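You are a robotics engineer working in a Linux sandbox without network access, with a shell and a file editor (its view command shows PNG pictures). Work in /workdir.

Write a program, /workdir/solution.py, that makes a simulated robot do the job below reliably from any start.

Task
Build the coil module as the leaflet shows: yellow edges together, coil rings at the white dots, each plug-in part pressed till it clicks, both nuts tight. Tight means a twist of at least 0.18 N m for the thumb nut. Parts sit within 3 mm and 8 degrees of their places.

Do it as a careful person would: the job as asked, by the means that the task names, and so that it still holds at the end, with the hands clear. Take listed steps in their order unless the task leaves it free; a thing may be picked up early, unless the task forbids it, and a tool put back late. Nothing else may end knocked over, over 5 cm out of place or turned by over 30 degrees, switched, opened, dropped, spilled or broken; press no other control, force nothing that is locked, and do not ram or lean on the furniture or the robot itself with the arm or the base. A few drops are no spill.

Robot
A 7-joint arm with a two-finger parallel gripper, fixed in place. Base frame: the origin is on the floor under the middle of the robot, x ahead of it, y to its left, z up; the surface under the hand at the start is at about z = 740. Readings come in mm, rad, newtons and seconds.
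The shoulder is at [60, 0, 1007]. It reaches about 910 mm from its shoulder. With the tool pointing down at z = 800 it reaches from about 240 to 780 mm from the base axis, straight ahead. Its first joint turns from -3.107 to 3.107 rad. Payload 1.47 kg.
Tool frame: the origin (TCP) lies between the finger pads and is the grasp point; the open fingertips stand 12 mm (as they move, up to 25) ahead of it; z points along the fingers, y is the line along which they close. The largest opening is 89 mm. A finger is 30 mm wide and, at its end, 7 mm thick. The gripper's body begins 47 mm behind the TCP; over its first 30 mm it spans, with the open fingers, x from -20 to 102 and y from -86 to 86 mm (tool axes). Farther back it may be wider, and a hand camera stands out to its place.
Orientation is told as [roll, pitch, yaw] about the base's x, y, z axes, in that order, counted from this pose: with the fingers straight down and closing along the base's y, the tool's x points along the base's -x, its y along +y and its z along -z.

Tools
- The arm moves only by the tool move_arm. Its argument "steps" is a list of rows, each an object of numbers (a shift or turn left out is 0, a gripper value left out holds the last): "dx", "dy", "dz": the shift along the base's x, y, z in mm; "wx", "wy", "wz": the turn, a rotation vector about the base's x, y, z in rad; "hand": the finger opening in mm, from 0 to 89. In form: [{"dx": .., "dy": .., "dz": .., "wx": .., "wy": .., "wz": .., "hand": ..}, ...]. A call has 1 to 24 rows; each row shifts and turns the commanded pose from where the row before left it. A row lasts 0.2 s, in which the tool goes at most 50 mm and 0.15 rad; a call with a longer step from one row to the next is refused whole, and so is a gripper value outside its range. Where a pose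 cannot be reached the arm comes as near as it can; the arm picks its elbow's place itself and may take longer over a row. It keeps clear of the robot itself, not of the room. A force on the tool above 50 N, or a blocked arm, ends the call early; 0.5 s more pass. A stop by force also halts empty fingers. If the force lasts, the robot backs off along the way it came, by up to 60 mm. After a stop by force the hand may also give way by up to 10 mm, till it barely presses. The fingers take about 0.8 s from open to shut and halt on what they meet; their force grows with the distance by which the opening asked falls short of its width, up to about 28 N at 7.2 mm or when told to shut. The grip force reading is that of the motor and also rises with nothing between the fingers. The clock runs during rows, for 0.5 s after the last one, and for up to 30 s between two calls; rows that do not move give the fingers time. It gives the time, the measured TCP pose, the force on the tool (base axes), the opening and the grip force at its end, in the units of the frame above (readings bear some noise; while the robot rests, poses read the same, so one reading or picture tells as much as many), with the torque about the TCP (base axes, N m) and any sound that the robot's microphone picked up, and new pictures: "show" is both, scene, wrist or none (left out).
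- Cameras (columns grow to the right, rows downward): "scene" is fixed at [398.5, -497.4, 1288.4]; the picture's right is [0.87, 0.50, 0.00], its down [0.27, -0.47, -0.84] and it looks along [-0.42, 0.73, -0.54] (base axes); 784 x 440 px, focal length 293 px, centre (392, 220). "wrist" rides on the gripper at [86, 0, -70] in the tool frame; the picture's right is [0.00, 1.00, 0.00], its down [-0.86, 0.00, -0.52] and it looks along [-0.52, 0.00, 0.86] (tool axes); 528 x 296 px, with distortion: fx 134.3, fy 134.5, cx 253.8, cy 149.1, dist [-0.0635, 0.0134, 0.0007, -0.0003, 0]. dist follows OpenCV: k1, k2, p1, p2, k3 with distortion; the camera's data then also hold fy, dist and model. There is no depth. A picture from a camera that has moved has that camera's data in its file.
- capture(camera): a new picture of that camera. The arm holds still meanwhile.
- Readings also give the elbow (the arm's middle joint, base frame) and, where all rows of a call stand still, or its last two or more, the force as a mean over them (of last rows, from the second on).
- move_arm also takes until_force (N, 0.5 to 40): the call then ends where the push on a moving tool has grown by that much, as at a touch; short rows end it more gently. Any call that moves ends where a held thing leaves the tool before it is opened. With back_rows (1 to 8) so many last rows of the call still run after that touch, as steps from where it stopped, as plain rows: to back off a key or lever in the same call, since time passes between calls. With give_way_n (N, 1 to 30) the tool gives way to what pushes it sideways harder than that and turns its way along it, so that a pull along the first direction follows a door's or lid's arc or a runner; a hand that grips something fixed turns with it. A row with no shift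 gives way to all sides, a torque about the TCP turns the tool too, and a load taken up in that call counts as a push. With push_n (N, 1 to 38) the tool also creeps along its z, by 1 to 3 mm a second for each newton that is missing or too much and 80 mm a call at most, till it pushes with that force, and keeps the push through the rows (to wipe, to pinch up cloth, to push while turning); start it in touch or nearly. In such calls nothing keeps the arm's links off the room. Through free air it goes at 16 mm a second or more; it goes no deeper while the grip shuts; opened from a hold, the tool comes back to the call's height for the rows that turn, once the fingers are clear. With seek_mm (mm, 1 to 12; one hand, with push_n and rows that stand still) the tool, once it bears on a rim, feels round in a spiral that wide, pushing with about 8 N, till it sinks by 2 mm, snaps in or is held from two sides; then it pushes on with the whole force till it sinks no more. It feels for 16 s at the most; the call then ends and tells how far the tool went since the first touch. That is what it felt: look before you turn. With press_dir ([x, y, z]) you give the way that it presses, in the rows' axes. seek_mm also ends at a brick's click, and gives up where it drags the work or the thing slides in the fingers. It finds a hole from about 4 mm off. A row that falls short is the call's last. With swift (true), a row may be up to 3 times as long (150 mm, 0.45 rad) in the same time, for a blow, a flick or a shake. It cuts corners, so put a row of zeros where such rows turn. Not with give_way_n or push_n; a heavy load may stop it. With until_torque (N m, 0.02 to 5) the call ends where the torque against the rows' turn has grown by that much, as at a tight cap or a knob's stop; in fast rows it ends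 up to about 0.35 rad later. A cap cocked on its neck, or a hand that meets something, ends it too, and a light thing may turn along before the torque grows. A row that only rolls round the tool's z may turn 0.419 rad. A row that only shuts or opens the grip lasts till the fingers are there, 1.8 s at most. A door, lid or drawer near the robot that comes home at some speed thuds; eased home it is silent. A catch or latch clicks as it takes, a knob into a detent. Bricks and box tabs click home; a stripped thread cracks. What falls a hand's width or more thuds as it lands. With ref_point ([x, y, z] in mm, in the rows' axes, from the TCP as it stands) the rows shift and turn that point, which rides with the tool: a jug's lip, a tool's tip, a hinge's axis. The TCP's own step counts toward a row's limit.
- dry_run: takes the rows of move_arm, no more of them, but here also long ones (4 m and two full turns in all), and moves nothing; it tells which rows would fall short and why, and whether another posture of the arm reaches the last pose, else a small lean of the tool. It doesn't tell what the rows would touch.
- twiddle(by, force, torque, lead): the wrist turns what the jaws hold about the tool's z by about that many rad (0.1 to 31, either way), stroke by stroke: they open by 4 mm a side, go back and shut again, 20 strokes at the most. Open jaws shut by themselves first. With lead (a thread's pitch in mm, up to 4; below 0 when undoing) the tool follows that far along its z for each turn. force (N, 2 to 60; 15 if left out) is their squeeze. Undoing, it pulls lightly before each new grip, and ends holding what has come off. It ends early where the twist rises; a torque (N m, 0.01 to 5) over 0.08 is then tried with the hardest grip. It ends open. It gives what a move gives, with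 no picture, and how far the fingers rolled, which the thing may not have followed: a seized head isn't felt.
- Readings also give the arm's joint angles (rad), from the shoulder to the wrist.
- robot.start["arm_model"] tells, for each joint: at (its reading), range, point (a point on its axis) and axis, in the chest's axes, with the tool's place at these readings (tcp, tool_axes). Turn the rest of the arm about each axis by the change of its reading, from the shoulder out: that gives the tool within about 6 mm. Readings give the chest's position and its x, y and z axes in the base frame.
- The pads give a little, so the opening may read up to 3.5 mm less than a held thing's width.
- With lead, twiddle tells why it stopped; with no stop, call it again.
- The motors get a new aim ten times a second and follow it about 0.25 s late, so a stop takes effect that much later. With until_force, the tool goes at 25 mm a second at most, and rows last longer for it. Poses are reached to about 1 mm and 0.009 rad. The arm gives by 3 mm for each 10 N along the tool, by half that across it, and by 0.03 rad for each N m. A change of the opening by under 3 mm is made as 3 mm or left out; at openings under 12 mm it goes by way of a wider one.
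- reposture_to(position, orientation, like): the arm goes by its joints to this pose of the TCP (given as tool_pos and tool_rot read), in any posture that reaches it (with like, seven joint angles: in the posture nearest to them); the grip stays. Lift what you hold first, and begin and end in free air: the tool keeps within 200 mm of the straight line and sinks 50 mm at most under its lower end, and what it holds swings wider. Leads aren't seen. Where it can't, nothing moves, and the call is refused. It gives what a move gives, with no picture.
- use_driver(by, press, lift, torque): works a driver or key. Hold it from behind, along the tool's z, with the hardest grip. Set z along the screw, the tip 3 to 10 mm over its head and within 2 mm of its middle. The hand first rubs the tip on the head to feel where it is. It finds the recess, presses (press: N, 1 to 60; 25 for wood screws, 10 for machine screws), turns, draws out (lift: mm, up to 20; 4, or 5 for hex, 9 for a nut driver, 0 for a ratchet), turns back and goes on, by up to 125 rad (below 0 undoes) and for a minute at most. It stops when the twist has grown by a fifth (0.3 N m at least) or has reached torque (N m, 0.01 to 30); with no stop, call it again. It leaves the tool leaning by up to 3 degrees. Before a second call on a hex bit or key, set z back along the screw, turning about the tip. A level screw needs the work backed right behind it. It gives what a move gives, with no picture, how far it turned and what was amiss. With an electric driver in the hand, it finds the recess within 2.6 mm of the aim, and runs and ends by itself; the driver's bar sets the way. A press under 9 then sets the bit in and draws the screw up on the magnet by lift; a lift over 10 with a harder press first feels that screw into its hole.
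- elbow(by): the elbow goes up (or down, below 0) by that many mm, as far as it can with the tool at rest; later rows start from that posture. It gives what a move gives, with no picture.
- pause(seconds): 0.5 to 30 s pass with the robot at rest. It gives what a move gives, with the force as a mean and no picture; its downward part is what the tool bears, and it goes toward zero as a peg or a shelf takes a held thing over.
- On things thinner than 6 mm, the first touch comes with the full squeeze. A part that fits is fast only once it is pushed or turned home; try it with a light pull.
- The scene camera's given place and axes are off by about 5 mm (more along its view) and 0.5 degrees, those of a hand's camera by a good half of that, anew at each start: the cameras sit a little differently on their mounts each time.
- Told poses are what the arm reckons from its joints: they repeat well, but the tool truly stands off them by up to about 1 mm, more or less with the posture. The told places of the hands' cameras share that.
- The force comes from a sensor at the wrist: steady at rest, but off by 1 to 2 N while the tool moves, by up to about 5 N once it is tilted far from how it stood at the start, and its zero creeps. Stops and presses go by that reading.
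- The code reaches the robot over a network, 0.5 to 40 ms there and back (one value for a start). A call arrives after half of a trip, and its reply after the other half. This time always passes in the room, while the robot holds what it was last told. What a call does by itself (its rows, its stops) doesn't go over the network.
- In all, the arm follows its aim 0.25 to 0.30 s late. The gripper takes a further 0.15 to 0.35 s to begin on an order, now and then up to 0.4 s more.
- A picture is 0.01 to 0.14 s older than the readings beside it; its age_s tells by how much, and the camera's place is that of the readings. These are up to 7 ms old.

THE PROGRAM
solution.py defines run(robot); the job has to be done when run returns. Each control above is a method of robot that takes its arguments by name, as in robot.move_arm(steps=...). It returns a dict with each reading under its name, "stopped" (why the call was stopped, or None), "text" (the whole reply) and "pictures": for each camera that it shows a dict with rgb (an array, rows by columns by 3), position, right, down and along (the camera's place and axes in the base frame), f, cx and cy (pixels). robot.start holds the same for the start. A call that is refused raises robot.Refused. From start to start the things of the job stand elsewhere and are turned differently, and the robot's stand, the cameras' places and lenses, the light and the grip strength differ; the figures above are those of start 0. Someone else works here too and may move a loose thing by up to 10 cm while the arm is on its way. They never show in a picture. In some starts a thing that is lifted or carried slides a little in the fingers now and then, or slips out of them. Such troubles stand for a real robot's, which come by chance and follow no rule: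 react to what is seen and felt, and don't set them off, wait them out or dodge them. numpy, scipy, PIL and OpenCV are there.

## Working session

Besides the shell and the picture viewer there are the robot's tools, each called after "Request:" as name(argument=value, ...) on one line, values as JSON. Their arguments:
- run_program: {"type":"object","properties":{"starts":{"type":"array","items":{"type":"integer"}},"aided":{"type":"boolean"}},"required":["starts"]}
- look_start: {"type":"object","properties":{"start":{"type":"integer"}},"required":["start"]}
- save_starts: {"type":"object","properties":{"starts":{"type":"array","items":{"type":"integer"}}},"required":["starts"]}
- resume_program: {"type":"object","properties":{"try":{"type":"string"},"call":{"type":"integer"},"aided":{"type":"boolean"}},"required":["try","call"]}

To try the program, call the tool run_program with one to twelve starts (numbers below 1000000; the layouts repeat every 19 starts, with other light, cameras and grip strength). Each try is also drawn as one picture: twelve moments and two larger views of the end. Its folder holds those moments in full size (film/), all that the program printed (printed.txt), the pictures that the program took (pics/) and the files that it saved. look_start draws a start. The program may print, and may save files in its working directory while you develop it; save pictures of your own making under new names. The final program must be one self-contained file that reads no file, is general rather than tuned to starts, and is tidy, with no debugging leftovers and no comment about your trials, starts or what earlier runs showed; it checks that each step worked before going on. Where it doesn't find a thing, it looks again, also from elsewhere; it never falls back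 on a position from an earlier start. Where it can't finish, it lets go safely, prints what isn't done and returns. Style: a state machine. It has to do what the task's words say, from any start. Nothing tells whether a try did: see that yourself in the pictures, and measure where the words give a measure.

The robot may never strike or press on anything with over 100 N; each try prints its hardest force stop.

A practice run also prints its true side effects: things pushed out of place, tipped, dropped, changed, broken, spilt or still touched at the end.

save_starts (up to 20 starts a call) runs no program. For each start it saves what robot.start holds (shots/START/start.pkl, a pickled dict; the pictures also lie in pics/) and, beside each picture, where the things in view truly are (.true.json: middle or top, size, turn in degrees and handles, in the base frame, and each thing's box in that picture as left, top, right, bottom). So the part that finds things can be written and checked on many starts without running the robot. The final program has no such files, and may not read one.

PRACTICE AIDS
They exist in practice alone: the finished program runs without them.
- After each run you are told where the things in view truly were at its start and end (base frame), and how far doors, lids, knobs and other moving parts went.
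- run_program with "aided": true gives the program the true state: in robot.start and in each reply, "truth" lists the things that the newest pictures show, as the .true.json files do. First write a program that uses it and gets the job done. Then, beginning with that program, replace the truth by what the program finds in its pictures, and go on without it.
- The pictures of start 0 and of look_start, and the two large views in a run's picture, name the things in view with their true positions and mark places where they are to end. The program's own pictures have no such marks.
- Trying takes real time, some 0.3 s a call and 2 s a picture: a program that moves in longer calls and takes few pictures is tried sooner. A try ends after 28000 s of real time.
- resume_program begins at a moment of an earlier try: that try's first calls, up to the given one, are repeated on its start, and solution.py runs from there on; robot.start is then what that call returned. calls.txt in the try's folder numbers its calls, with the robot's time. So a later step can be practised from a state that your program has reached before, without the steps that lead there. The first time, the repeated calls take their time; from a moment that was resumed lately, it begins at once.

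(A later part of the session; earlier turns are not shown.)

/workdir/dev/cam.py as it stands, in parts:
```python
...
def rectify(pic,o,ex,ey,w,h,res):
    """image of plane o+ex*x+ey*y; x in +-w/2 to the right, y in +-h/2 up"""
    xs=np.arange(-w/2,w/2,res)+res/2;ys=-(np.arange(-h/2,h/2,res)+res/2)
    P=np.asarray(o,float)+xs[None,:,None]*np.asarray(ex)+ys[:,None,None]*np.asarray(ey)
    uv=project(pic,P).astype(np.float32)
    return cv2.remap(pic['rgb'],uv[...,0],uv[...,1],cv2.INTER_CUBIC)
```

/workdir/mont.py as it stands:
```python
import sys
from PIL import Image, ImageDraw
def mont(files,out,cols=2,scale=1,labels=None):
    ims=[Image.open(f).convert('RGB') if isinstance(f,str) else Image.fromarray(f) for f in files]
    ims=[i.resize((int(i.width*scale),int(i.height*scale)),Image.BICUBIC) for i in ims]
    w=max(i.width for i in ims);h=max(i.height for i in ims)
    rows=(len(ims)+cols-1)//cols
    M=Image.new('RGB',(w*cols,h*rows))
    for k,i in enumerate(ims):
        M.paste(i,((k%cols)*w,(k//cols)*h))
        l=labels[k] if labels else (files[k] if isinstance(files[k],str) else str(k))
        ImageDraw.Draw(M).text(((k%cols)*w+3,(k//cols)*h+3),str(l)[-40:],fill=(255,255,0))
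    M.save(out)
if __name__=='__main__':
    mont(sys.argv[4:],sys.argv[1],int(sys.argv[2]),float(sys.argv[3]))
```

Request:
run_program(starts=[0])

```text
start 0: the program ran to its end; ended at 118 s after 105 calls; force stops 0; side effects: none; picture: runs/006_start0/film.png
truly, at the start (base frame, mm): module chassis middle [455.0, 424.0, 796.0], turned -43.0 degrees; circuit board middle [259.0, 731.0, 773.0], turned -123.0 degrees; spacer sleeve middle [283.0, 321.0, 788.0], turned -44.0 degrees; spacer sleeve middle [412.0, 196.0, 788.0], turned -44.0 degrees; guard cover middle [758.0, 196.0, 772.0], turned 135.0 degrees; plug-in coil middle [-46.0, 587.0, 747.0], turned 23.0 degrees; plug-in coil middle [-10.0, 512.0, 747.0], turned -159.0 degrees; plug-in coil middle [105.0, 485.0, 783.0], turned -47.0 degrees; plug-in coil middle [118.0, 404.0, 751.0], turned -46.0 degrees; plug-in coil middle [55.0, 608.0, 783.0], turned -47.0 degrees; plug-in coil middle [97.0, 563.0, 783.0], turned -47.0 degrees; plug-in coil middle [140.0, 518.0, 783.0], turned -47.0 degrees; plug-in coil middle [208.0, 477.0, 754.0], turned -39.0 degrees; capacitor middle [684.0, 81.0, 749.0], turned -162.0 degrees; capacitor middle [595.0, 7.0, 749.0], turned 176.0 degrees; relay middle [365.0, 333.0, 746.0], turned -49.0 degrees
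truly, at the end (base frame, mm): module chassis middle [455.0, 424.0, 796.0], turned -43.0 degrees; circuit board middle [259.0, 731.0, 773.0], turned -123.0 degrees; spacer sleeve middle [283.0, 321.0, 788.0], turned -44.0 degrees; spacer sleeve middle [412.0, 196.0, 788.0], turned -44.0 degrees; guard cover middle [758.0, 196.0, 772.0], turned 135.0 degrees; plug-in coil middle [-10.0, 512.0, 747.0], turned -159.0 degrees; plug-in coil middle [105.0, 485.0, 783.0], turned -47.0 degrees; plug-in coil middle [118.0, 404.0, 751.0], turned -46.0 degrees; capacitor middle [684.0, 81.0, 749.0], turned -162.0 degrees; capacitor middle [595.0, 7.0, 749.0], turned 176.0 degrees; relay middle [365.0, 333.0, 746.0], turned -49.0 degrees; relay middle [611.0, -62.0, 746.0], turned 166.0 degrees; blade fuse middle [753.0, 16.0, 744.0], turned -131.0 degrees; terminal plug middle [525.0, 20.0, 747.0], turned -133.0 degrees; thumb nut middle [226.0, 380.0, 748.0], turned -143.0 degrees; thumb nut middle [449.0, 242.0, 748.0], turned -86.0 degrees
.342, 0.89, 0.567]
elbow: [307.2, 35.0, 1169.1]
chest position: [-0.1, 0.1, 1006.9]
chest axes: [[1.0, 0.0, 0.0], [0.0, 1.0, 0.0], [0.0, 0.0, 1.0]]
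tilt -0.5 81.7 [659.9, -40.0, 769.1] [0.0, 0.497, 2.796] [-0.3, -0.3, 0.5] 29.9 0.0 stopped in row 6: the force on the tool changed by as much as was asked; the commanded pose now lies on the row's line, as far along as the tool got
[0.06, 0.0, 0.04]
 82.7 [660.0, -40.1, 769.1] [0.0, 0.497, 2.796] [-0.2, -0.2, 0.2] 29.9 0.0 None
[0.04, -0.02, 0.03]
tilt -0.8 88.0 [659.8, -40.4, 768.3] [0.004, 0.801, 2.796] [-0.4, -0.1, 0.9] 29.9 0.1 stopped in row 5: the force on the tool changed by as much as was asked; the commanded pose now lies on the row's line, as far along as the tool got
[0.03, 0.02, 0.03]
 89.0 [659.9, -40.3, 768.3] [0.003, 0.803, 2.796] [-0.2, -0.1, 0.6] 29.9 0.0 None
[0.03, 0.03, 0.03]
tilt -1 94.6 [660.0, -40.0, 766.1] [0.0, 1.0, 2.793] [-0.4, 0.1, 0.8] 29.9 0.1 stopped in row 7: the force on the tool changed by as much as was asked; the commanded pose now lies on the row's line, as far along as the tool got
[0.0, 0.0, 0.02]
 95.7 [660.1, -40.1, 766.1] [-0.002, 1.0, 2.791] [0.0, -0.1, 0.3] 29.9 0.1 None
[0.01, 0.0, 0.02]
tilt 0.3 102.7 [660.0, -39.7, 768.4] [0.003, -0.302, 2.325] [-0.3, -0.5, 0.8] 29.9 0.1 stopped in row 5: the force on the tool changed by as much as was asked; the commanded pose now lies on the row's line, as far along as the tool got
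[0.06, 0.01, 0.0]
 103.7 [660.0, -39.7, 768.4] [0.003, -0.302, 2.325] [-0.2, -0.6, 0.4] 29.9 0.1 None
[0.06, 0.01, 0.0]
tilt 0.45 109.1 [660.0, -40.3, 769.1] [0.0, -0.447, 2.321] [-0.9, -0.2, 0.8] 29.9 0.2 stopped in row 5: the force on the tool changed by as much as was asked; the commanded pose now lies on the row's line, as far along as the tool got
[0.04, 0.04, -0.01]
 110.2 [660.2, -40.3, 769.2] [-0.002, -0.447, 2.321] [-0.2, -0.3, 0.1] 29.9 0.4 None
[0.05, 0.03, 0.0]
tilt 0.55 115.3 [660.0, -39.8, 769.2] [0.001, -0.55, 2.321] [0.1, -0.3, 0.6] 29.9 0.1 stopped in row 5: the force on the tool changed by as much as was asked; the commanded pose now lies on the row's line, as far along as the tool got
[0.02, 0.02, 0.01]
 116.3 [660.0, -39.8, 769.2] [0.001, -0.55, 2.319] [0.0, -0.3, 0.3] 29.9 0.0 None
[0.02, 0.01, 0.01]
dict_keys(['stopped', 'text', 'time', 'tool_pos', 'tool_rot', 'contact_force', 'moment', 'finger_gap', 'finger_force', 'joint angles', 'elbow', "joints allow a turn about the tool's z of", 'chest position', 'chest axes', 'pictures'])
```

```bash
cd /workdir; head -48 runs/006_start0/printed.txt | cut -c1-120; python3 - <<'E'
import pickle,numpy as np,sys
sys.path.insert(0,'dev')
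from cam import *
from explib import *
from mont import mont
import cv2
s=pickle.load(open('runs/006_start0/shots.pkl','rb'))
ims=[]
for i,x in enumerate(s):
    if x['name'] in('side','front'):
        R=x['tool_R'];p=x['tool_pos']
        ex=R[:,0] if x['name']=='side' else R[:,1]
        im=rectify(x,p-R[:,2]*100,ex,-R[:,2],280,300,0.6)
        for k in range(-140,141,20):
            c=int((k+140)/0.6);cv2.line(im,(c,0),(c,8 if k else 500),(255,255,0),1)
        for k in range(-40,250,20):
            r=int((250-k)/0.6);cv2.line(im,(0,r),(8 if k else 500,r),(255,255,0),1)
        ims.append(im)
mont(ims[:3]+ims[4:],'v/a.png',3,1)
E
```

```text
[-9.04572253e-01 -4.86176676e-01 -6.93378033e-04  2.03115160e+00
 -2.28033314e-04  1.59653932e+00 -1.42865116e+00] 1.9080778935575405e-07 [ 261.088 -256.335 1130.   ]
arrive 7.3 [260.9, -256.8, 1130.0] [0.0, 0.004, -2.616] [0.1, -0.4, 0.0] 88.9 0.1 None
 8.3 [261.2, -256.5, 1130.0] [0.002, 0.0, -2.618] [0.1, -0.2, -0.1] 88.9 0.0 None
 9.3 [261.2, -256.5, 1130.0] [0.002, 0.0, -2.618] [0.1, -0.3, 0.0] 88.9 0.1 None
 10.4 [261.2, -256.5, 1130.0] [0.002, 0.0, -2.618] [0.1, -0.3, 0.0] 88.9 0.1 None
 12.3 [261.2, -256.5, 1130.0] [0.002, 0.0, -2.618] [0.1, -0.3, 0.1] 0.0 19.4 None
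 16.5 [261.3, -256.8, 1129.9] [0.002, -0.002, 2.098] [0.0, -0.4, -0.1] 14.7 0.1 None
 17.9 [261.3, -256.8, 1129.9] [0.002, -0.002, 2.098] [-0.1, -0.4, -0.1] 29.9 0.0 None
 19.1 [261.3, -256.8, 1129.9] [0.002, -0.002, 2.098] [-0.1, -0.4, -0.1] 49.9 0.0 None
 20.7 [261.3, -256.8, 1129.9] [0.002, -0.002, 2.098] [-0.1, -0.4, 0.0] 88.9 0.1 None
arrive 25.0 [690.0, -39.5, 800.9] [0.002, -0.005, 3.14] [0.3, -0.8, 1.1] 88.9 0.0 None
 26.0 [689.5, -39.8, 800.8] [0.0, -0.002, 3.14] [0.0, -0.5, -0.1] 88.9 0.1 None
dx 0.3 26.7 [690.6, -40.2, 800.5] [0.0, -0.003, 3.14] [-0.1, -0.2, -0.1] 88.9 0.1 None
dx 0.3 27.4 [690.8, -40.1, 800.8] [0.0, -0.002, 3.14] [-0.1, -0.3, 0.0] 88.9 0.0 None
dx 0.3 28.2 [690.7, -40.1, 800.8] [0.0, -0.003, 3.14] [0.0, -0.3, 0.0] 88.9 0.0 None
dx -0.3 28.9 [690.7, -40.0, 800.8] [0.0, -0.003, 3.14] [0.0, -0.2, -0.2] 88.9 0.1 None
dx -0.3 29.6 [690.7, -40.1, 800.8] [0.0, -0.003, 3.14] [0.0, -0.3, 0.0] 88.9 0.0 None
dx -0.3 30.4 [690.7, -40.0, 800.8] [0.0, -0.003, 3.14] [0.0, -0.3, -0.1] 88.9 0.0 None
dx 1 31.1 [690.7, -40.1, 800.8] [0.0, -0.003, 3.14] [0.0, -0.3, -0.1] 88.9 0.0 None
dx -1 32.0 [689.7, -40.4, 800.6] [0.0, -0.003, 3.14] [-0.3, -0.4, -0.3] 88.9 0.1 None
wz 0.003 32.8 [689.8, -40.7, 800.9] [0.0, -0.002, -3.135] [0.1, -0.4, -0.2] 88.9 0.1 None
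wz 0.003 33.5 [689.8, -40.7, 800.9] [0.0, -0.002, -3.135] [0.0, -0.4, -0.2] 88.9 0.1 None
wz 0.003 34.2 [689.8, -40.7, 800.9] [0.0, -0.002, -3.135] [0.1, -0.4, -0.2] 88.9 0.1 None
wz -0.003 35.0 [689.8, -40.7, 800.9] [0.0, -0.002, -3.135] [0.0, -0.4, -0.2] 88.9 0.0 None
wz -0.003 35.7 [689.8, -40.6, 800.9] [0.0, -0.002, -3.135] [0.1, -0.5, -0.2] 88.9 0.0 None
wz -0.003 36.5 [689.8, -40.7, 800.9] [0.0, -0.002, -3.135] [0.0, -0.3, -0.1] 88.9 0.0 None
touch 89 42.6 [690.3, -39.7, 752.5] [0.002, 0.003, 2.316] [-0.6, -0.4, 0.6] 88.9 0.1 stopped in row 14: the force on the
 43.6 [690.3, -39.6, 752.5] [0.002, 0.003, 2.316] [-0.4, -0.5, 0.5] 88.9 0.1 None
touch 60 48.4 [689.6, -40.0, 761.4] [-0.002, -0.002, 2.325] [-0.5, -0.2, 0.7] 60.1 0.5 stopped in row 9: the force on th
 49.4 [689.7, -40.0, 761.4] [-0.003, -0.002, 2.325] [-0.3, -0.4, 0.4] 60.1 0.7 None
touch 46 53.9 [690.1, -40.0, 763.5] [-0.002, -0.002, 2.314] [-0.3, -0.2, 0.8] 46.0 0.6 stopped in row 8: the force on th
 54.9 [690.2, -40.0, 763.5] [-0.002, -0.002, 2.316] [-0.1, -0.2, 0.3] 46.0 0.4 None
touch 30 59.2 [689.5, -40.3, 765.2] [-0.002, -0.002, 2.323] [-0.3, -0.2, 0.5] 29.9 0.1 stopped in row 7: the force on th
 60.3 [689.6, -40.3, 765.2] [-0.002, -0.002, 2.325] [0.0, -0.3, 0.2] 29.9 0.0 None
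touch 18 64.6 [689.8, -40.2, 765.5] [0.002, 0.004, 2.316] [-0.2, -0.5, 0.4] 18.0 0.0 stopped in row 7: the force on the 
 65.6 [689.9, -40.1, 765.6] [0.002, 0.006, 2.316] [0.0, -0.5, 0.0] 18.0 0.0 None
touch 8 69.9 [690.7, -39.5, 765.3] [0.0, -0.003, 2.325] [-0.2, -0.2, 0.5] 7.9 0.1 stopped in row 7: the force on the too
 70.9 [690.8, -39.7, 765.3] [-0.002, -0.003, 2.325] [0.0, -0.3, 0.3] 7.9 0.0 None
touch 0 75.3 [689.5, -40.2, 764.6] [0.002, 0.003, 2.316] [-0.2, -0.5, 0.4] 0.0 21.9 stopped in row 8: the force on the t
 76.4 [689.5, -40.2, 764.6] [0.002, 0.003, 2.316] [0.0, -0.4, 0.1] 0.0 22.2 None
time: 76.4
tool_pos: [689.5, -40.2, 764.6]
tool_rot: [0.002, 0.003, 2.316]
contact_force: [0.0, -0.4, 0.1]
mean force: [0.0, -0.45, 0.2]
moment: [0.06, -0.01, 0.01]
finger_gap: 0.0
```

View /workdir/v/a.png

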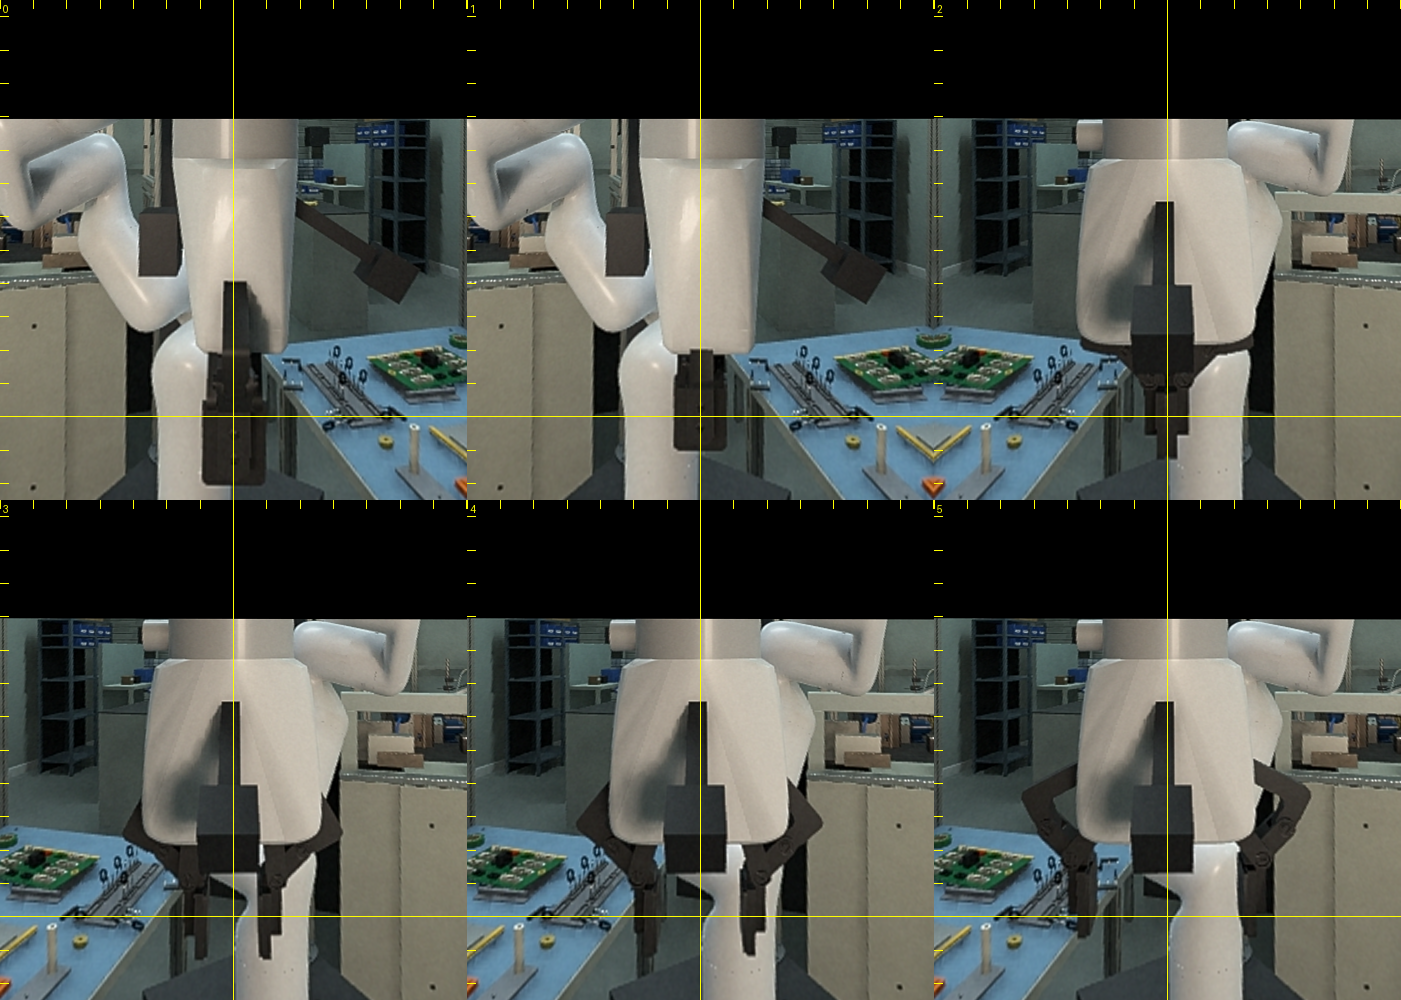

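```bash
cd /workdir; python3 - <<'E'
import pickle,numpy as np,sys
sys.path.insert(0,'dev')
from cam import *
from mont import mont
import cv2
ims=[]
for s in (1,3,4,8,10,13):
    d=pickle.load(open(f'shots/{s}/start.pkl','rb'))
    im=rectify(d['pictures']['scene'],(450,300,740),(0,-1,0),(1,0,0),2000,1500,3.2)
    for k in range(-700,1301,200):
        c=int((1300-k)/3.2);cv2.line(im,(c,0),(c,900 if k==-100+100 else 10),(255,255,0),1)
    cv2.circle(im,(int(1300/3.2),int(1200/3.2)),4,(255,0,0),-1)
    cv2.circle(im,(int(1300/3.2),int(1140/3.2)),int(800/3.2),(255,0,0),1)
    ims.append(im)
mont(ims,'v/a.png',3,1)
E
```

```text
(no output)
```

View /workdir/v/a.png

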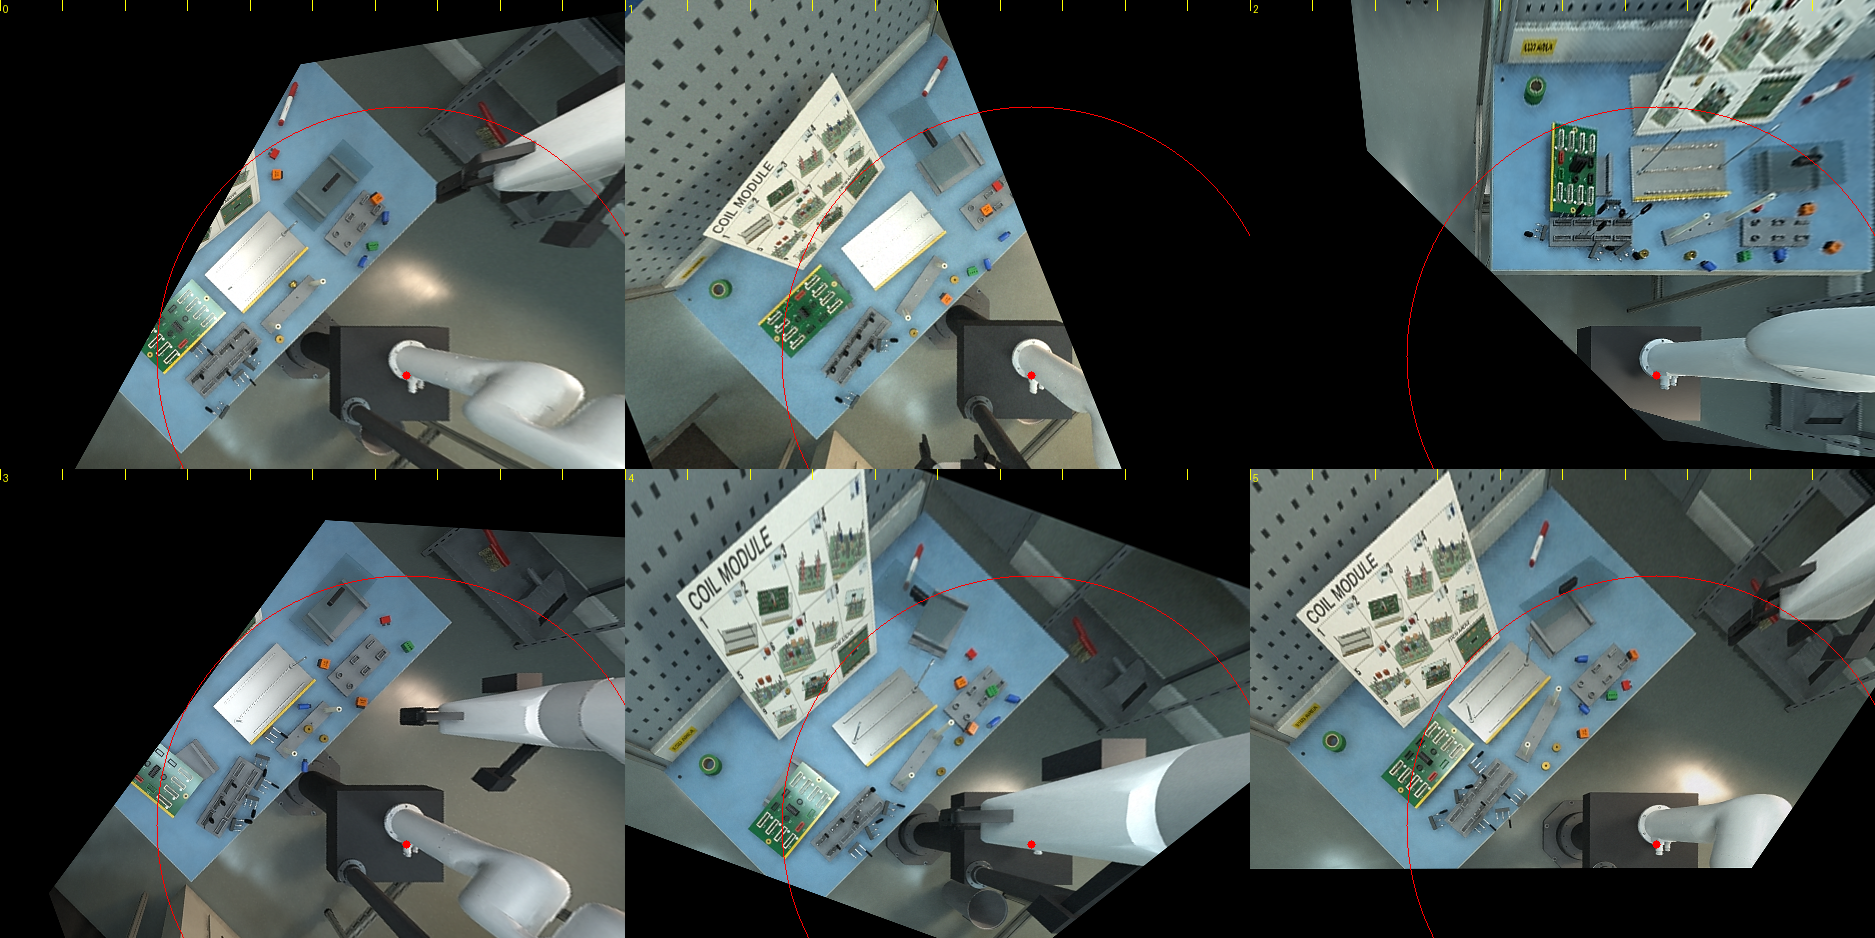

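```bash
mkdir -p /workdir/src && cd /workdir && cat > src/a_geometry.py <<'E'
import itertools
import math

import cv2
import numpy as np
from scipy import ndimage
from scipy.spatial import ConvexHull
from scipy.spatial.transform import Rotation

TABLE_Z = 740.0
X, Y, Z = np.eye(3)


class Trouble(Exception):
    """A step did not work out; the state machine looks again and retries."""


# ---------------------------------------------------------------- poses (4 x 4, mm)

def unit(v):
    v = np.asarray(v, float)
    return v / (np.linalg.norm(v, axis=-1, keepdims=True) + 1e-12)


def wrap(angle):
    return (angle + math.pi) % (2 * math.pi) - math.pi


def turn(vector):
    """Rotation matrix of a rotation vector."""
    return cv2.Rodrigues(np.array(vector, float))[0]


def rotvec(matrix):
    return Rotation.from_matrix(matrix[:3, :3]).as_rotvec()


def pose(position=(0, 0, 0), rotation=None):
    result = np.eye(4)
    result[:3, 3] = position
    if rotation is not None:
        result[:3, :3] = rotation
    return result


def flat_pose(x, y, z, yaw=0.0):
    return pose((x, y, z), turn(Z * yaw))


def inverse(frame):
    return pose(-frame[:3, :3].T @ frame[:3, 3], frame[:3, :3].T)


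def apply(frame, points):
    return np.asarray(points, float) @ frame[:3, :3].T + frame[:3, 3]


def shifted(frame, offset):
    result = frame.copy()
    result[:3, 3] += offset
    return result


def nudged(frame, step):
    """The frame shifted by step[:3] and turned by step[3:] about its origin (outer axes)."""
    return pose(frame[:3, 3] + step[:3], turn(step[3:]) @ frame[:3, :3])


def difference(goal, frame):
    """The step with which nudged() takes frame to goal."""
    return np.r_[goal[:3, 3] - frame[:3, 3], rotvec(goal[:3, :3] @ frame[:3, :3].T)]


def gap_between(first, second):
    """Distance and angle between two frames."""
    step = difference(first, second)
    return np.linalg.norm(step[:3]), np.linalg.norm(step[3:])


def heading(vector):
    return math.atan2(vector[1], vector[0])


def direction(angle):
    return np.array([math.cos(angle), math.sin(angle), 0.0])


def hand_down(camera_side, lean=0.0):
    """Tool axes with the fingers down; a positive lean raises the camera's side."""
    return turn(Z * camera_side) @ turn(-Y * lean) @ np.diag([1.0, -1.0, -1.0])


E
cat > src/b_kinematics.py <<'E'
# ---------------------------------------------------------------- the arm's kinematics

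class Kinematics:
    """Forward kinematics, and the inverse for postures with the elbow straight up."""

    AXES = (Z, Y, Z, Y, Z, Y, Z)

    def __init__(self, start):
        model = start["arm_model"]
        self.limits = np.array(model["range"])
        chest = np.array(start["chest position"])
        frame, points = np.eye(4), []
        for point, axis, reading in zip(model["point"], model["axis"], model["at"]):
            point = chest + point
            points.append(apply(frame, point))
            back = turn(-unit(axis) * reading)
            frame = frame @ pose(point - back @ point, back)
        self.shoulder = points[1]
        self.upper = points[3] - points[1]
        self.fore = points[5] - points[3]
        self.hand = apply(frame, chest + model["tcp"]) - points[5]
        self.tool_axes = np.round(frame[:3, :3] @ np.array(model["tool_axes"]).T)

    def links(self, joints):
        """Frames of the upper arm, forearm, wrist and tool."""
        frame, result = pose(self.shoulder), []
        offsets = {2: self.upper, 4: self.fore, 6: self.hand}
        for index, (axis, angle) in enumerate(zip(self.AXES, joints)):
            if index in (3, 5):
                result.append(frame)
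                frame = frame @ pose(offsets[index - 1])
            elif index == 6:
                result.append(frame)
                frame = frame @ pose(offsets[6])
            frame = frame @ pose(rotation=turn(axis * angle))
        return result + [frame @ pose(rotation=self.tool_axes)]

    def forward(self, joints):
        return self.links(joints)[-1]

    def _for_last_joint(self, tool, last):
        axes = tool[:3, :3] @ self.tool_axes.T
        cos, sin = np.cos(last)[:, None], np.sin(last)[:, None]
        wrist_x = cos * axes[:, 0] - sin * axes[:, 1]
        wrist_y = sin * axes[:, 0] + cos * axes[:, 1]
        wrist = tool[:3, 3] - self.hand[0] * wrist_x - self.hand[2] * axes[:, 2] - self.shoulder
        upper, fore = np.linalg.norm(self.upper), np.linalg.norm(self.fore)
        span = np.linalg.norm(wrist, axis=1)
        bend = np.arccos(np.clip((span ** 2 - upper ** 2 - fore ** 2) / (2 * upper * fore), -1, 1))
        slope = np.arctan2(np.hypot(wrist[:, 0], wrist[:, 1]), wrist[:, 2])
        slope -= np.arctan2(fore * np.sin(bend), upper + fore * np.cos(bend))
        first = np.arctan2(wrist[:, 1], wrist[:, 0])
        second = slope - math.atan2(self.upper[0], self.upper[2])
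        pitch = slope + bend - math.atan2(self.fore[0], self.fore[2])
        fore_z = np.c_[np.cos(first) * np.sin(pitch), np.sin(first) * np.sin(pitch), np.cos(pitch)]
        fore_y = np.c_[-np.sin(first), np.cos(first), 0 * first]
        fore_x = np.c_[np.cos(first) * np.cos(pitch), np.sin(first) * np.cos(pitch), -np.sin(pitch)]
        fifth = np.arctan2(-(fore_x * wrist_y).sum(1), (fore_y * wrist_y).sum(1))
        sixth = np.arctan2(-(fore_z * wrist_x).sum(1), fore_z @ axes[:, 2])
        joints = np.c_[first, second, 0 * first, pitch - second, fifth, sixth, last]
        return joints, (fore_z * wrist_y).sum(1), upper + fore - span

    def postures(self, tool, spare=4.0):
        """All joint sets that reach the tool pose with `spare` mm of stretch left."""
        last = np.linspace(-2.85, 2.85, 96)
        misfit = self._for_last_joint(tool, last)[1]
        index = np.nonzero(misfit[:-1] * misfit[1:] <= 0)[0]
        share = misfit[index] / (misfit[index] - misfit[index + 1] + 1e-12)
        joints, _, slack = self._for_last_joint(tool, last[index] + share * (last[1] - last[0]))
        inside = (joints > self.limits[:, 0] + 0.15) & (joints < self.limits[:, 1] - 0.15)
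        return joints[inside.all(1) & (slack > spare) & (np.abs(joints[:, 4]) < 2.0)]

    @staticmethod
    def awkwardness(joints):
        """0 for an easy posture; grows near a straight wrist, a stretched arm or a joint's end."""
        return (4.0 * max(0.0, 0.5 - abs(joints[5])) + 0.5 * (joints[5] < 0)
                + 3.0 * max(0.0, 0.85 - joints[3]) + 3.0 * max(0.0, joints[3] - 2.6)
                + 1.5 * max(0.0, abs(joints[6]) - 2.3) + 1.0 * max(0.0, abs(joints[4]) - 1.2))

    def solve(self, tool, near=None, spare=4.0):
        """The easiest posture for a tool pose (or the one nearest to `near`), or None."""
        options = self.postures(tool, spare)
        if not len(options):
            return None
        if near is None:
            return min(options, key=self.awkwardness)
        return min(options, key=lambda joints: np.abs(joints - near).max())


E
cat > dev/record.py <<'E'


# ======== development only
import pickle as _pickle, time as _time, traceback as _tb
class Recorder:
    def __init__(s, robot, fn='log.pkl'):
        s._r = robot; s.start = robot.start; s.Refused = robot.Refused; s._f = open(fn, 'wb'); s.n = 0
        _pickle.dump(('start', {}, dict(robot.start)), s._f)
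    def __getattr__(s, name):
        f = getattr(s._r, name)
        def call(**k):
            s.n += 1
            try:
                r = f(**k)
            except s.Refused as e:
                _pickle.dump((name, k, ('refused', str(e))), s._f); s._f.flush(); raise
            _pickle.dump((name, k, dict(r)), s._f); s._f.flush()
            return r
        return call
E
cat > dev/logs.py <<'E'
import pickle
def load(fn):
    out=[]
    with open(fn,'rb') as f:
        while True:
            try: out.append(pickle.load(f))
            except EOFError: break
    return out
E
python3 - <<'E'
import pickle,numpy as np,time
exec(open('/workdir/src/a_geometry.py').read()+open('/workdir/src/b_kinematics.py').read())
for s in (0,1,4):
    d=pickle.load(open(f'/workdir/shots/{s}/start.pkl','rb'));K=Kinematics(d)
    print(K.shoulder,K.upper,K.fore,K.hand,K.tool_axes.ravel())
    print(K.forward(d['joint angles'])[:3,3],d['tool_pos'])
print(K.forward([0.967, 0.915, 0.192, 1.6, 0.628, -0.649, -0.532])[:3,3],[505.2, 618.0, 878.9])
print(K.forward([0.29, 0.518, 1.29, 2.25, -0.682, 0.869, 2.847])[:3,3],[77.5, 449.6, 828.8])
t=time.time()
for lean in (0,.3,.5,.7,1.0,-.5):
  for az in (0,.3,1.57,2.5):
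    T=pose((550,0,770),hand_down(az,lean));Q=K.postures(T)
    print(lean,az,[ (q.round(2).tolist(),round(gap_between(K.forward(q),T)[0],1)) for q in Q])
print(time.time()-t)
E
```

```text
[5.9900e+01 1.0000e-01 1.0069e+03] [5.24993477e+01 4.19346616e-02 2.92983155e+02] [-7.74521526e+01 -9.03495285e-02  3.42521599e+02] [-7.58910837e+01  4.85812811e-02  2.46739860e+02] [-1. -0.  0.  0. -1.  0.  0.  0.  1.]
[ 242.68415579  455.27476388 1093.05729278] [242.6, 455.1, 1092.8]
[ 6.010e+01 -2.000e-01  1.007e+03] [ 5.25115412e+01 -2.39943469e-02  2.92950408e+02] [-7.75411026e+01  9.60360427e-03  3.42500668e+02] [-7.59780962e+01  2.26040496e-02  2.46806657e+02] [-1.  0.  0. -0. -1. -0.  0. -0.  1.]
[ 398.56403828  248.14917994 1125.30877503] [399.0, 247.9, 1125.8]
[  59.8    0.  1006.9] [5.24719968e+01 1.82990608e-02 2.92950553e+02] [-7.75545086e+01 -5.09672203e-02  3.42486081e+02] [-7.59827655e+01 -8.87505367e-02  2.46797581e+02] [-1.  0. -0. -0. -1. -0. -0. -0.  1.]
[ 351.14781929 -301.67425343 1109.7464389 ] [347.1, -305.8, 1109.1]
[538.20583972 587.26999143 863.21611086] [505.2, 618.0, 878.9]
[ 28.43346868 438.5302579  842.03452738] [77.5, 449.6, 828.8]
0 0 [([0.0, 0.39, 0.0, 2.16, 0.0, 0.59, -0.0], np.float64(0.1))]
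0 0.3 [([0.0, 0.39, 0.0, 2.16, 0.0, 0.59, -0.3], np.float64(0.1))]
0 1.57 [([-0.0, 0.39, -0.0, 2.16, -0.0, 0.59, -1.57], np.float64(0.1))]
0 2.5 [([0.0, 0.39, 0.0, 2.16, 0.0, 0.59, -2.5], np.float64(0.1))]
0.3 0 [([0.0, 0.32, 0.0, 2.43, 0.0, 0.1, -0.0], np.float64(0.1))]
0.3 0.3 [([0.04, 0.32, 0.0, 2.39, 0.51, 0.16, -0.76], np.float64(39.2))]
0.3 1.57 [([-0.09, 0.41, -0.0, 2.12, 0.48, 0.69, -2.05], np.float64(37.0))]
0.3 2.5 [([-0.06, 0.53, -0.0, 1.89, 0.2, 0.98, -2.69], np.float64(15.2))]
0.5 0 [([-0.0, 0.35, -0.0, 2.56, -0.0, -0.26, 0.0], np.float64(0.1))]
0.5 0.3 [([0.11, 0.35, 0.0, 2.31, 1.69, 0.09, -1.86], np.float64(116.1)), ([-0.28, 0.43, -0.0, 2.33, -1.41, -0.27, 0.87], np.float64(100.2))]
0.5 1.57 [([-0.17, 0.46, -0.0, 2.06, 0.69, 0.84, -2.27], np.float64(52.6))]
0.5 2.5 [([-0.11, 0.67, -0.0, 1.68, 0.26, 1.25, -2.75], np.float64(20.2))]
0.7 0 [([-0.0, 0.45, -0.0, 2.63, -0.0, -0.64, 0.0], np.float64(0.1))]
0.7 0.3 [([-0.24, 0.48, -0.0, 2.56, -0.62, -0.61, 0.09], np.float64(46.9))]
0.7 1.57 [([-0.26, 0.54, -0.0, 1.99, 0.83, 1.01, -2.43], np.float64(62.5))]
0.7 2.5 [([-0.15, 0.83, -0.0, 1.44, 0.31, 1.51, -2.77], np.float64(24.0))]
1.0 0 [([-0.0, 0.73, -0.0, 2.61, -0.0, -1.2, 0.0], np.float64(0.1))]
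1.0 0.3 [([-0.26, 0.73, -0.0, 2.56, -0.52, -1.13, -0.09], np.float64(39.6))]
1.0 1.57 [([-0.37, 0.69, -0.0, 1.86, 0.96, 1.28, -2.57], np.float64(71.7))]
1.0 2.5 [([-0.2, 1.16, -0.0, 0.97, 0.39, 1.94, -2.74], np.float64(30.5))]
-0.5 0 [([0.0, 0.73, 0.0, 1.57, 0.0, 1.35, -0.0], np.float64(0.1))]
-0.5 0.3 [([0.05, 0.71, 0.0, 1.59, -0.12, 1.33, -0.19], np.float64(9.2))]
-0.5 1.57 [([0.17, 0.46, 0.0, 2.06, -0.69, 0.84, -0.87], np.float64(52.3))]
-0.5 2.5 [([-0.0, 0.33, -0.0, 2.33, -1.35, 0.3, -1.22], np.float64(96.9))]
0.07212138175964355
```

```bash
cd /workdir && python3 - <<'E'
import re
s=open('src/b_kinematics.py').read()
old=s[s.index('        frame, result = pose(self.shoulder), []'):s.index('    def forward')]
new='''        frame, result = pose(self.shoulder), []
        offsets = {3: self.upper, 4: self.fore, 6: self.hand}
        for index, (axis, angle) in enumerate(zip(self.AXES, joints)):
            if index in offsets:
                result.append(frame)
                frame = frame @ pose(offsets[index])
            frame = frame @ pose(rotation=turn(axis * angle))
        return result + [frame @ pose(rotation=self.tool_axes)]

'''
open('src/b_kinematics.py','w').write(s.replace(old,new))
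E
python3 - <<'E'
import pickle,numpy as np,time
exec(open('/workdir/src/a_geometry.py').read()+open('/workdir/src/b_kinematics.py').read())
for s in (4,):
    d=pickle.load(open(f'/workdir/shots/{s}/start.pkl','rb'));K=Kinematics(d)
    print(K.forward(d['joint angles'])[:3,3],d['tool_pos'])
print(K.forward([0.967, 0.915, 0.192, 1.6, 0.628, -0.649, -0.532])[:3,3],[505.2, 618.0, 878.9])
print(K.forward([0.29, 0.518, 1.29, 2.25, -0.682, 0.869, 2.847])[:3,3],[77.5, 449.6, 828.8])
for lean in (.3,.5,1.0,-.5):
  for az in (.3,1.57,2.5):
    T=pose((550,0,770),hand_down(az,lean));Q=K.postures(T)
    print(lean,az,[ (q.round(2).tolist(),float(round(gap_between(K.forward(q),T)[0],1))) for q in Q])
E
```

```text
[ 347.07813761 -306.03603325 1109.50951262] [347.1, -305.8, 1109.1]
[505.13276957 618.22592542 878.80659147] [505.2, 618.0, 878.9]
[ 77.33625805 449.88916168 828.9843203 ] [77.5, 449.6, 828.8]
0.3 0.3 [([0.04, 0.32, 0.0, 2.39, 0.51, 0.16, -0.76], 0.1)]
0.3 1.57 [([-0.09, 0.41, -0.0, 2.12, 0.48, 0.69, -2.05], 0.1)]
0.3 2.5 [([-0.06, 0.53, -0.0, 1.89, 0.2, 0.98, -2.69], 0.1)]
0.5 0.3 [([0.11, 0.35, 0.0, 2.31, 1.69, 0.09, -1.86], 0.1), ([-0.28, 0.43, -0.0, 2.33, -1.41, -0.27, 0.87], 0.1)]
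0.5 1.57 [([-0.17, 0.46, -0.0, 2.06, 0.69, 0.84, -2.27], 0.1)]
0.5 2.5 [([-0.11, 0.67, -0.0, 1.68, 0.26, 1.25, -2.75], 0.1)]
1.0 0.3 [([-0.26, 0.73, -0.0, 2.56, -0.52, -1.13, -0.09], 0.1)]
1.0 1.57 [([-0.37, 0.69, -0.0, 1.86, 0.96, 1.28, -2.57], 0.1)]
1.0 2.5 [([-0.2, 1.16, -0.0, 0.97, 0.39, 1.94, -2.74], 0.1)]
-0.5 0.3 [([0.05, 0.71, 0.0, 1.59, -0.12, 1.33, -0.19], 0.1)]
-0.5 1.57 [([0.17, 0.46, 0.0, 2.06, -0.69, 0.84, -0.87], 0.1)]
-0.5 2.5 [([-0.0, 0.33, -0.0, 2.33, -1.35, 0.3, -1.22], 0.1)]
```

```bash
cd /workdir && cat > dev/survey1.py <<'E'
class View:
    def __init__(self, picture, tool=None, gap=None):
        self.rgb = np.asarray(picture["rgb"])
        axes = np.array([picture["right"], picture["down"], picture["along"]]).T
        self.frame = pose(picture["position"], Rotation.from_matrix(axes).as_matrix())
        self.focal = np.array([picture["f"], picture.get("fy", picture["f"])])
        self.centre = np.array([picture["cx"], picture["cy"]])
        self.bend = np.array(picture.get("dist", np.zeros(5)), float)
    def project(self, points):
        local = (np.asarray(points, float) - self.frame[:3, 3]) @ self.frame[:3, :3]
        depth = local[..., 2]
        xy = local[..., :2] / np.maximum(depth, 1e-3)[..., None]
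        xy = np.clip(xy, -4, 4)
        k1, k2, p1, p2, k3 = self.bend
        x, y = xy[..., 0], xy[..., 1]
        r2 = x * x + y * y
        gain = 1 + r2 * (k1 + r2 * (k2 + r2 * k3))
        bent = np.stack([x * gain + 2 * p1 * x * y + p2 * (r2 + 2 * x * x), y * gain + p1 * (r2 + 2 * y * y) + 2 * p2 * x * y], -1)
        return bent * self.focal + self.centre
def find_bench(views):
    g=np.arange(-400,1300,6.);P=np.stack(list(np.meshgrid(g,g-300))+[np.full((len(g),len(g)),TABLE_Z)],-1)
    m=np.zeros(P.shape[:2],np.uint8)
    for v in views:
        hsv=cv2.cvtColor(cv2.GaussianBlur(v.rgb,(0,0),1),cv2.COLOR_RGB2HSV)
        b=((hsv[...,0]>95)&(hsv[...,0]<112)&(hsv[...,1]>60)&(hsv[...,2]>60)).astype(np.uint8)
        uv=v.project(P).astype(np.float32)
        m|=cv2.remap(b,uv[...,0],uv[...,1],cv2.INTER_NEAREST)
    m=cv2.morphologyEx(m,cv2.MORPH_OPEN,np.ones((3,3)))
    m=cv2.morphologyEx(m,cv2.MORPH_CLOSE,np.ones((9,9)))
    n,lab,st,_=cv2.connectedComponentsWithStats(m)
    pts=P[lab==1+np.argmax(st[1:,4])][:,:2]
    pts=pts[np.linalg.norm(pts,axis=1)<1000]
    az=np.radians(np.arange(-90,90,.5));D=np.c_[np.cos(az),np.sin(az)]
    near=np.percentile(pts[::5]@D.T,0.3,axis=0)
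    cnt=((pts[::5]@D.T)<near+30).sum(0)*(near>150)
    a=az[np.argmax(cnt)];e=near[np.argmax(cnt)]
    f=flat_pose(*(direction(a)*e)[:2],TABLE_Z,a-math.pi/2)
    loc=(pts-f[:2,3])@f[:2,:2];xs=loc[loc[:,1]<250,0]
    return f,np.percentile(xs,[.3,99.7])
class Arm:
    def __init__(s,robot):
        s.robot=robot;s.kin=Kinematics(robot.start);s.reading=robot.start
    @property
    def tool(s):
        return pose(s.reading['tool_pos'],Rotation.from_euler('xyz',s.reading['tool_rot']).as_matrix()@np.diag([-1.,1,-1]))
    @property
    def joints(s): return np.array(s.reading['joint angles'])
    def follow(s,poses,hand=None,rest=1,step=48,**k):
        rows=[];a=s.tool
        for b in poses:
            d=difference(b,a);n=max(1,math.ceil(max(np.linalg.norm(d[:3])/step,np.linalg.norm(d[3:])/.145)))
            rows+=[dict(zip(('dx','dy','dz','wx','wy','wz'),(d/n).tolist())) for _ in range(n)];a=b
        if hand is not None: rows[0]['hand']=hand
        rows+=[{} for _ in range(rest)]
        for i in range(0,len(rows),24):
            s.reading=s.robot.move_arm(steps=rows[i:i+24],**k)
            if s.reading['stopped']:
                if 'until_force' not in k: print('STOP',s.reading['stopped'])
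                return False
        e=gap_between(s.tool,poses[-1])
        if e[0]>3 or e[1]>.03: print('short',e,s.reading['text'])
        return True
    def travel(s,goal,**k):
        q1=s.kin.solve(goal);q0=s.joints
        if q1 is None: print('unreachable',goal[:3,3]);return False
        n=3
        while True:
            ps=[s.kin.forward(q0+(q1-q0)*t) for t in np.linspace(0,1,n+1)]
            zs=np.linspace(s.tool[2,3],goal[2,3],n+1)
            for p,z in zip(ps,zs): p[2,3]=max(p[2,3],z)
            ds=np.array([gap_between(a,b) for a,b in zip(ps,ps[1:])])
            if ds[:,0].max()<46 and ds[:,1].max()<.14: break
            n+=1
        r=s.follow(ps[1:-1]+[goal],**k)
        if np.abs(s.joints-q1).max()>.3: print('drift',s.joints,q1.round(2))
        return r
    def snap(s):
        s.reading=s.robot.capture(camera='wrist');return s.reading
E
cat src/a_geometry.py src/b_kinematics.py dev/survey1.py dev/record.py > solution.py; cat >> solution.py <<'E'
def run(robot):
    robot=Recorder(robot)
    a=Arm(robot)
    f,xs=find_bench([View(p) for p in robot.start['pictures'].values()])
    print(f[:3,3],heading(f[:3,1]),xs)
    cols=np.linspace(xs[0]+130,xs[1]-130,6)
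    spots=[(x,130) for x in cols]+[(x,330) for x in cols[::-1]]
    for i,(x,y) in enumerate(spots):
        c=apply(f,(x,y,0))
        for back in (0,30,60,90,120):
            az=heading(c-a.kin.shoulder);ok=False
            for lean in ((0,.15,.3,.45) if y<200 else (.3,.45,.55)):
                R=hand_down(az,lean)
                p=c-direction(az)*back-R@np.array([86,0,-70]);p[2]=890
                q=a.kin.solve(pose(p,R),spare=10)
                if q is not None and (y<200 or q[5]>.2 or True): ok=True;break
            if ok:break
        if i==0: a.travel(pose(p+[0,0,90],R),rest=0)
        a.travel(pose(p,R),rest=2);a.snap()
E
python3 - <<'E'
import pickle
exec(open('/workdir/solution.py').read())
for s in range(19):
    d=pickle.load(open(f'/workdir/shots/{s}/start.pkl','rb'))
    f,xs=find_bench([View(p) for p in d['pictures'].values()]);print(s,f[:3,3].round(),round(math.degrees(heading(f[:3,1])),1),xs.round())
E
```

```text
0 [244. 244. 740.] 45.0 [-614.  619.]
1 [239. 239. 740.] 45.0 [-683.  518.]
2 [236. 236. 740.] 45.0 [-598.  611.]
3 [243. 247. 740.] 45.5 [-627.  557.]
4 [338.   0. 740.] 0.0 [-536.  700.]
5 [206. 206. 740.] 45.0 [-585.  619.]
6 [248. 235. 740.] 43.5 [-646.  562.]
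7 [314. 314. 740.] 45.0 [-696.  560.]
8 [283. 274. 740.] 44.0 [-577.  604.]
9 [272. 267. 740.] 44.5 [-662.  551.]
10 [245. 245. 740.] 45.0 [-670.  522.]
11 [200. 200. 740.] 45.0 [-577.  624.]
12 [244. 244. 740.] 45.0 [-573.  615.]
13 [283. 278. 740.] 44.5 [-621.  560.]
14 [245. 245. 740.] 45.0 [-437.  675.]
15 [206. 206. 740.] 45.0 [-704.  462.]
16 [266. 281. 740.] 46.5 [-644.  775.]
17 [245. 245. 740.] 45.0 [-530.  670.]
18 [245. 245. 740.] 45.0 [-632.  564.]
```

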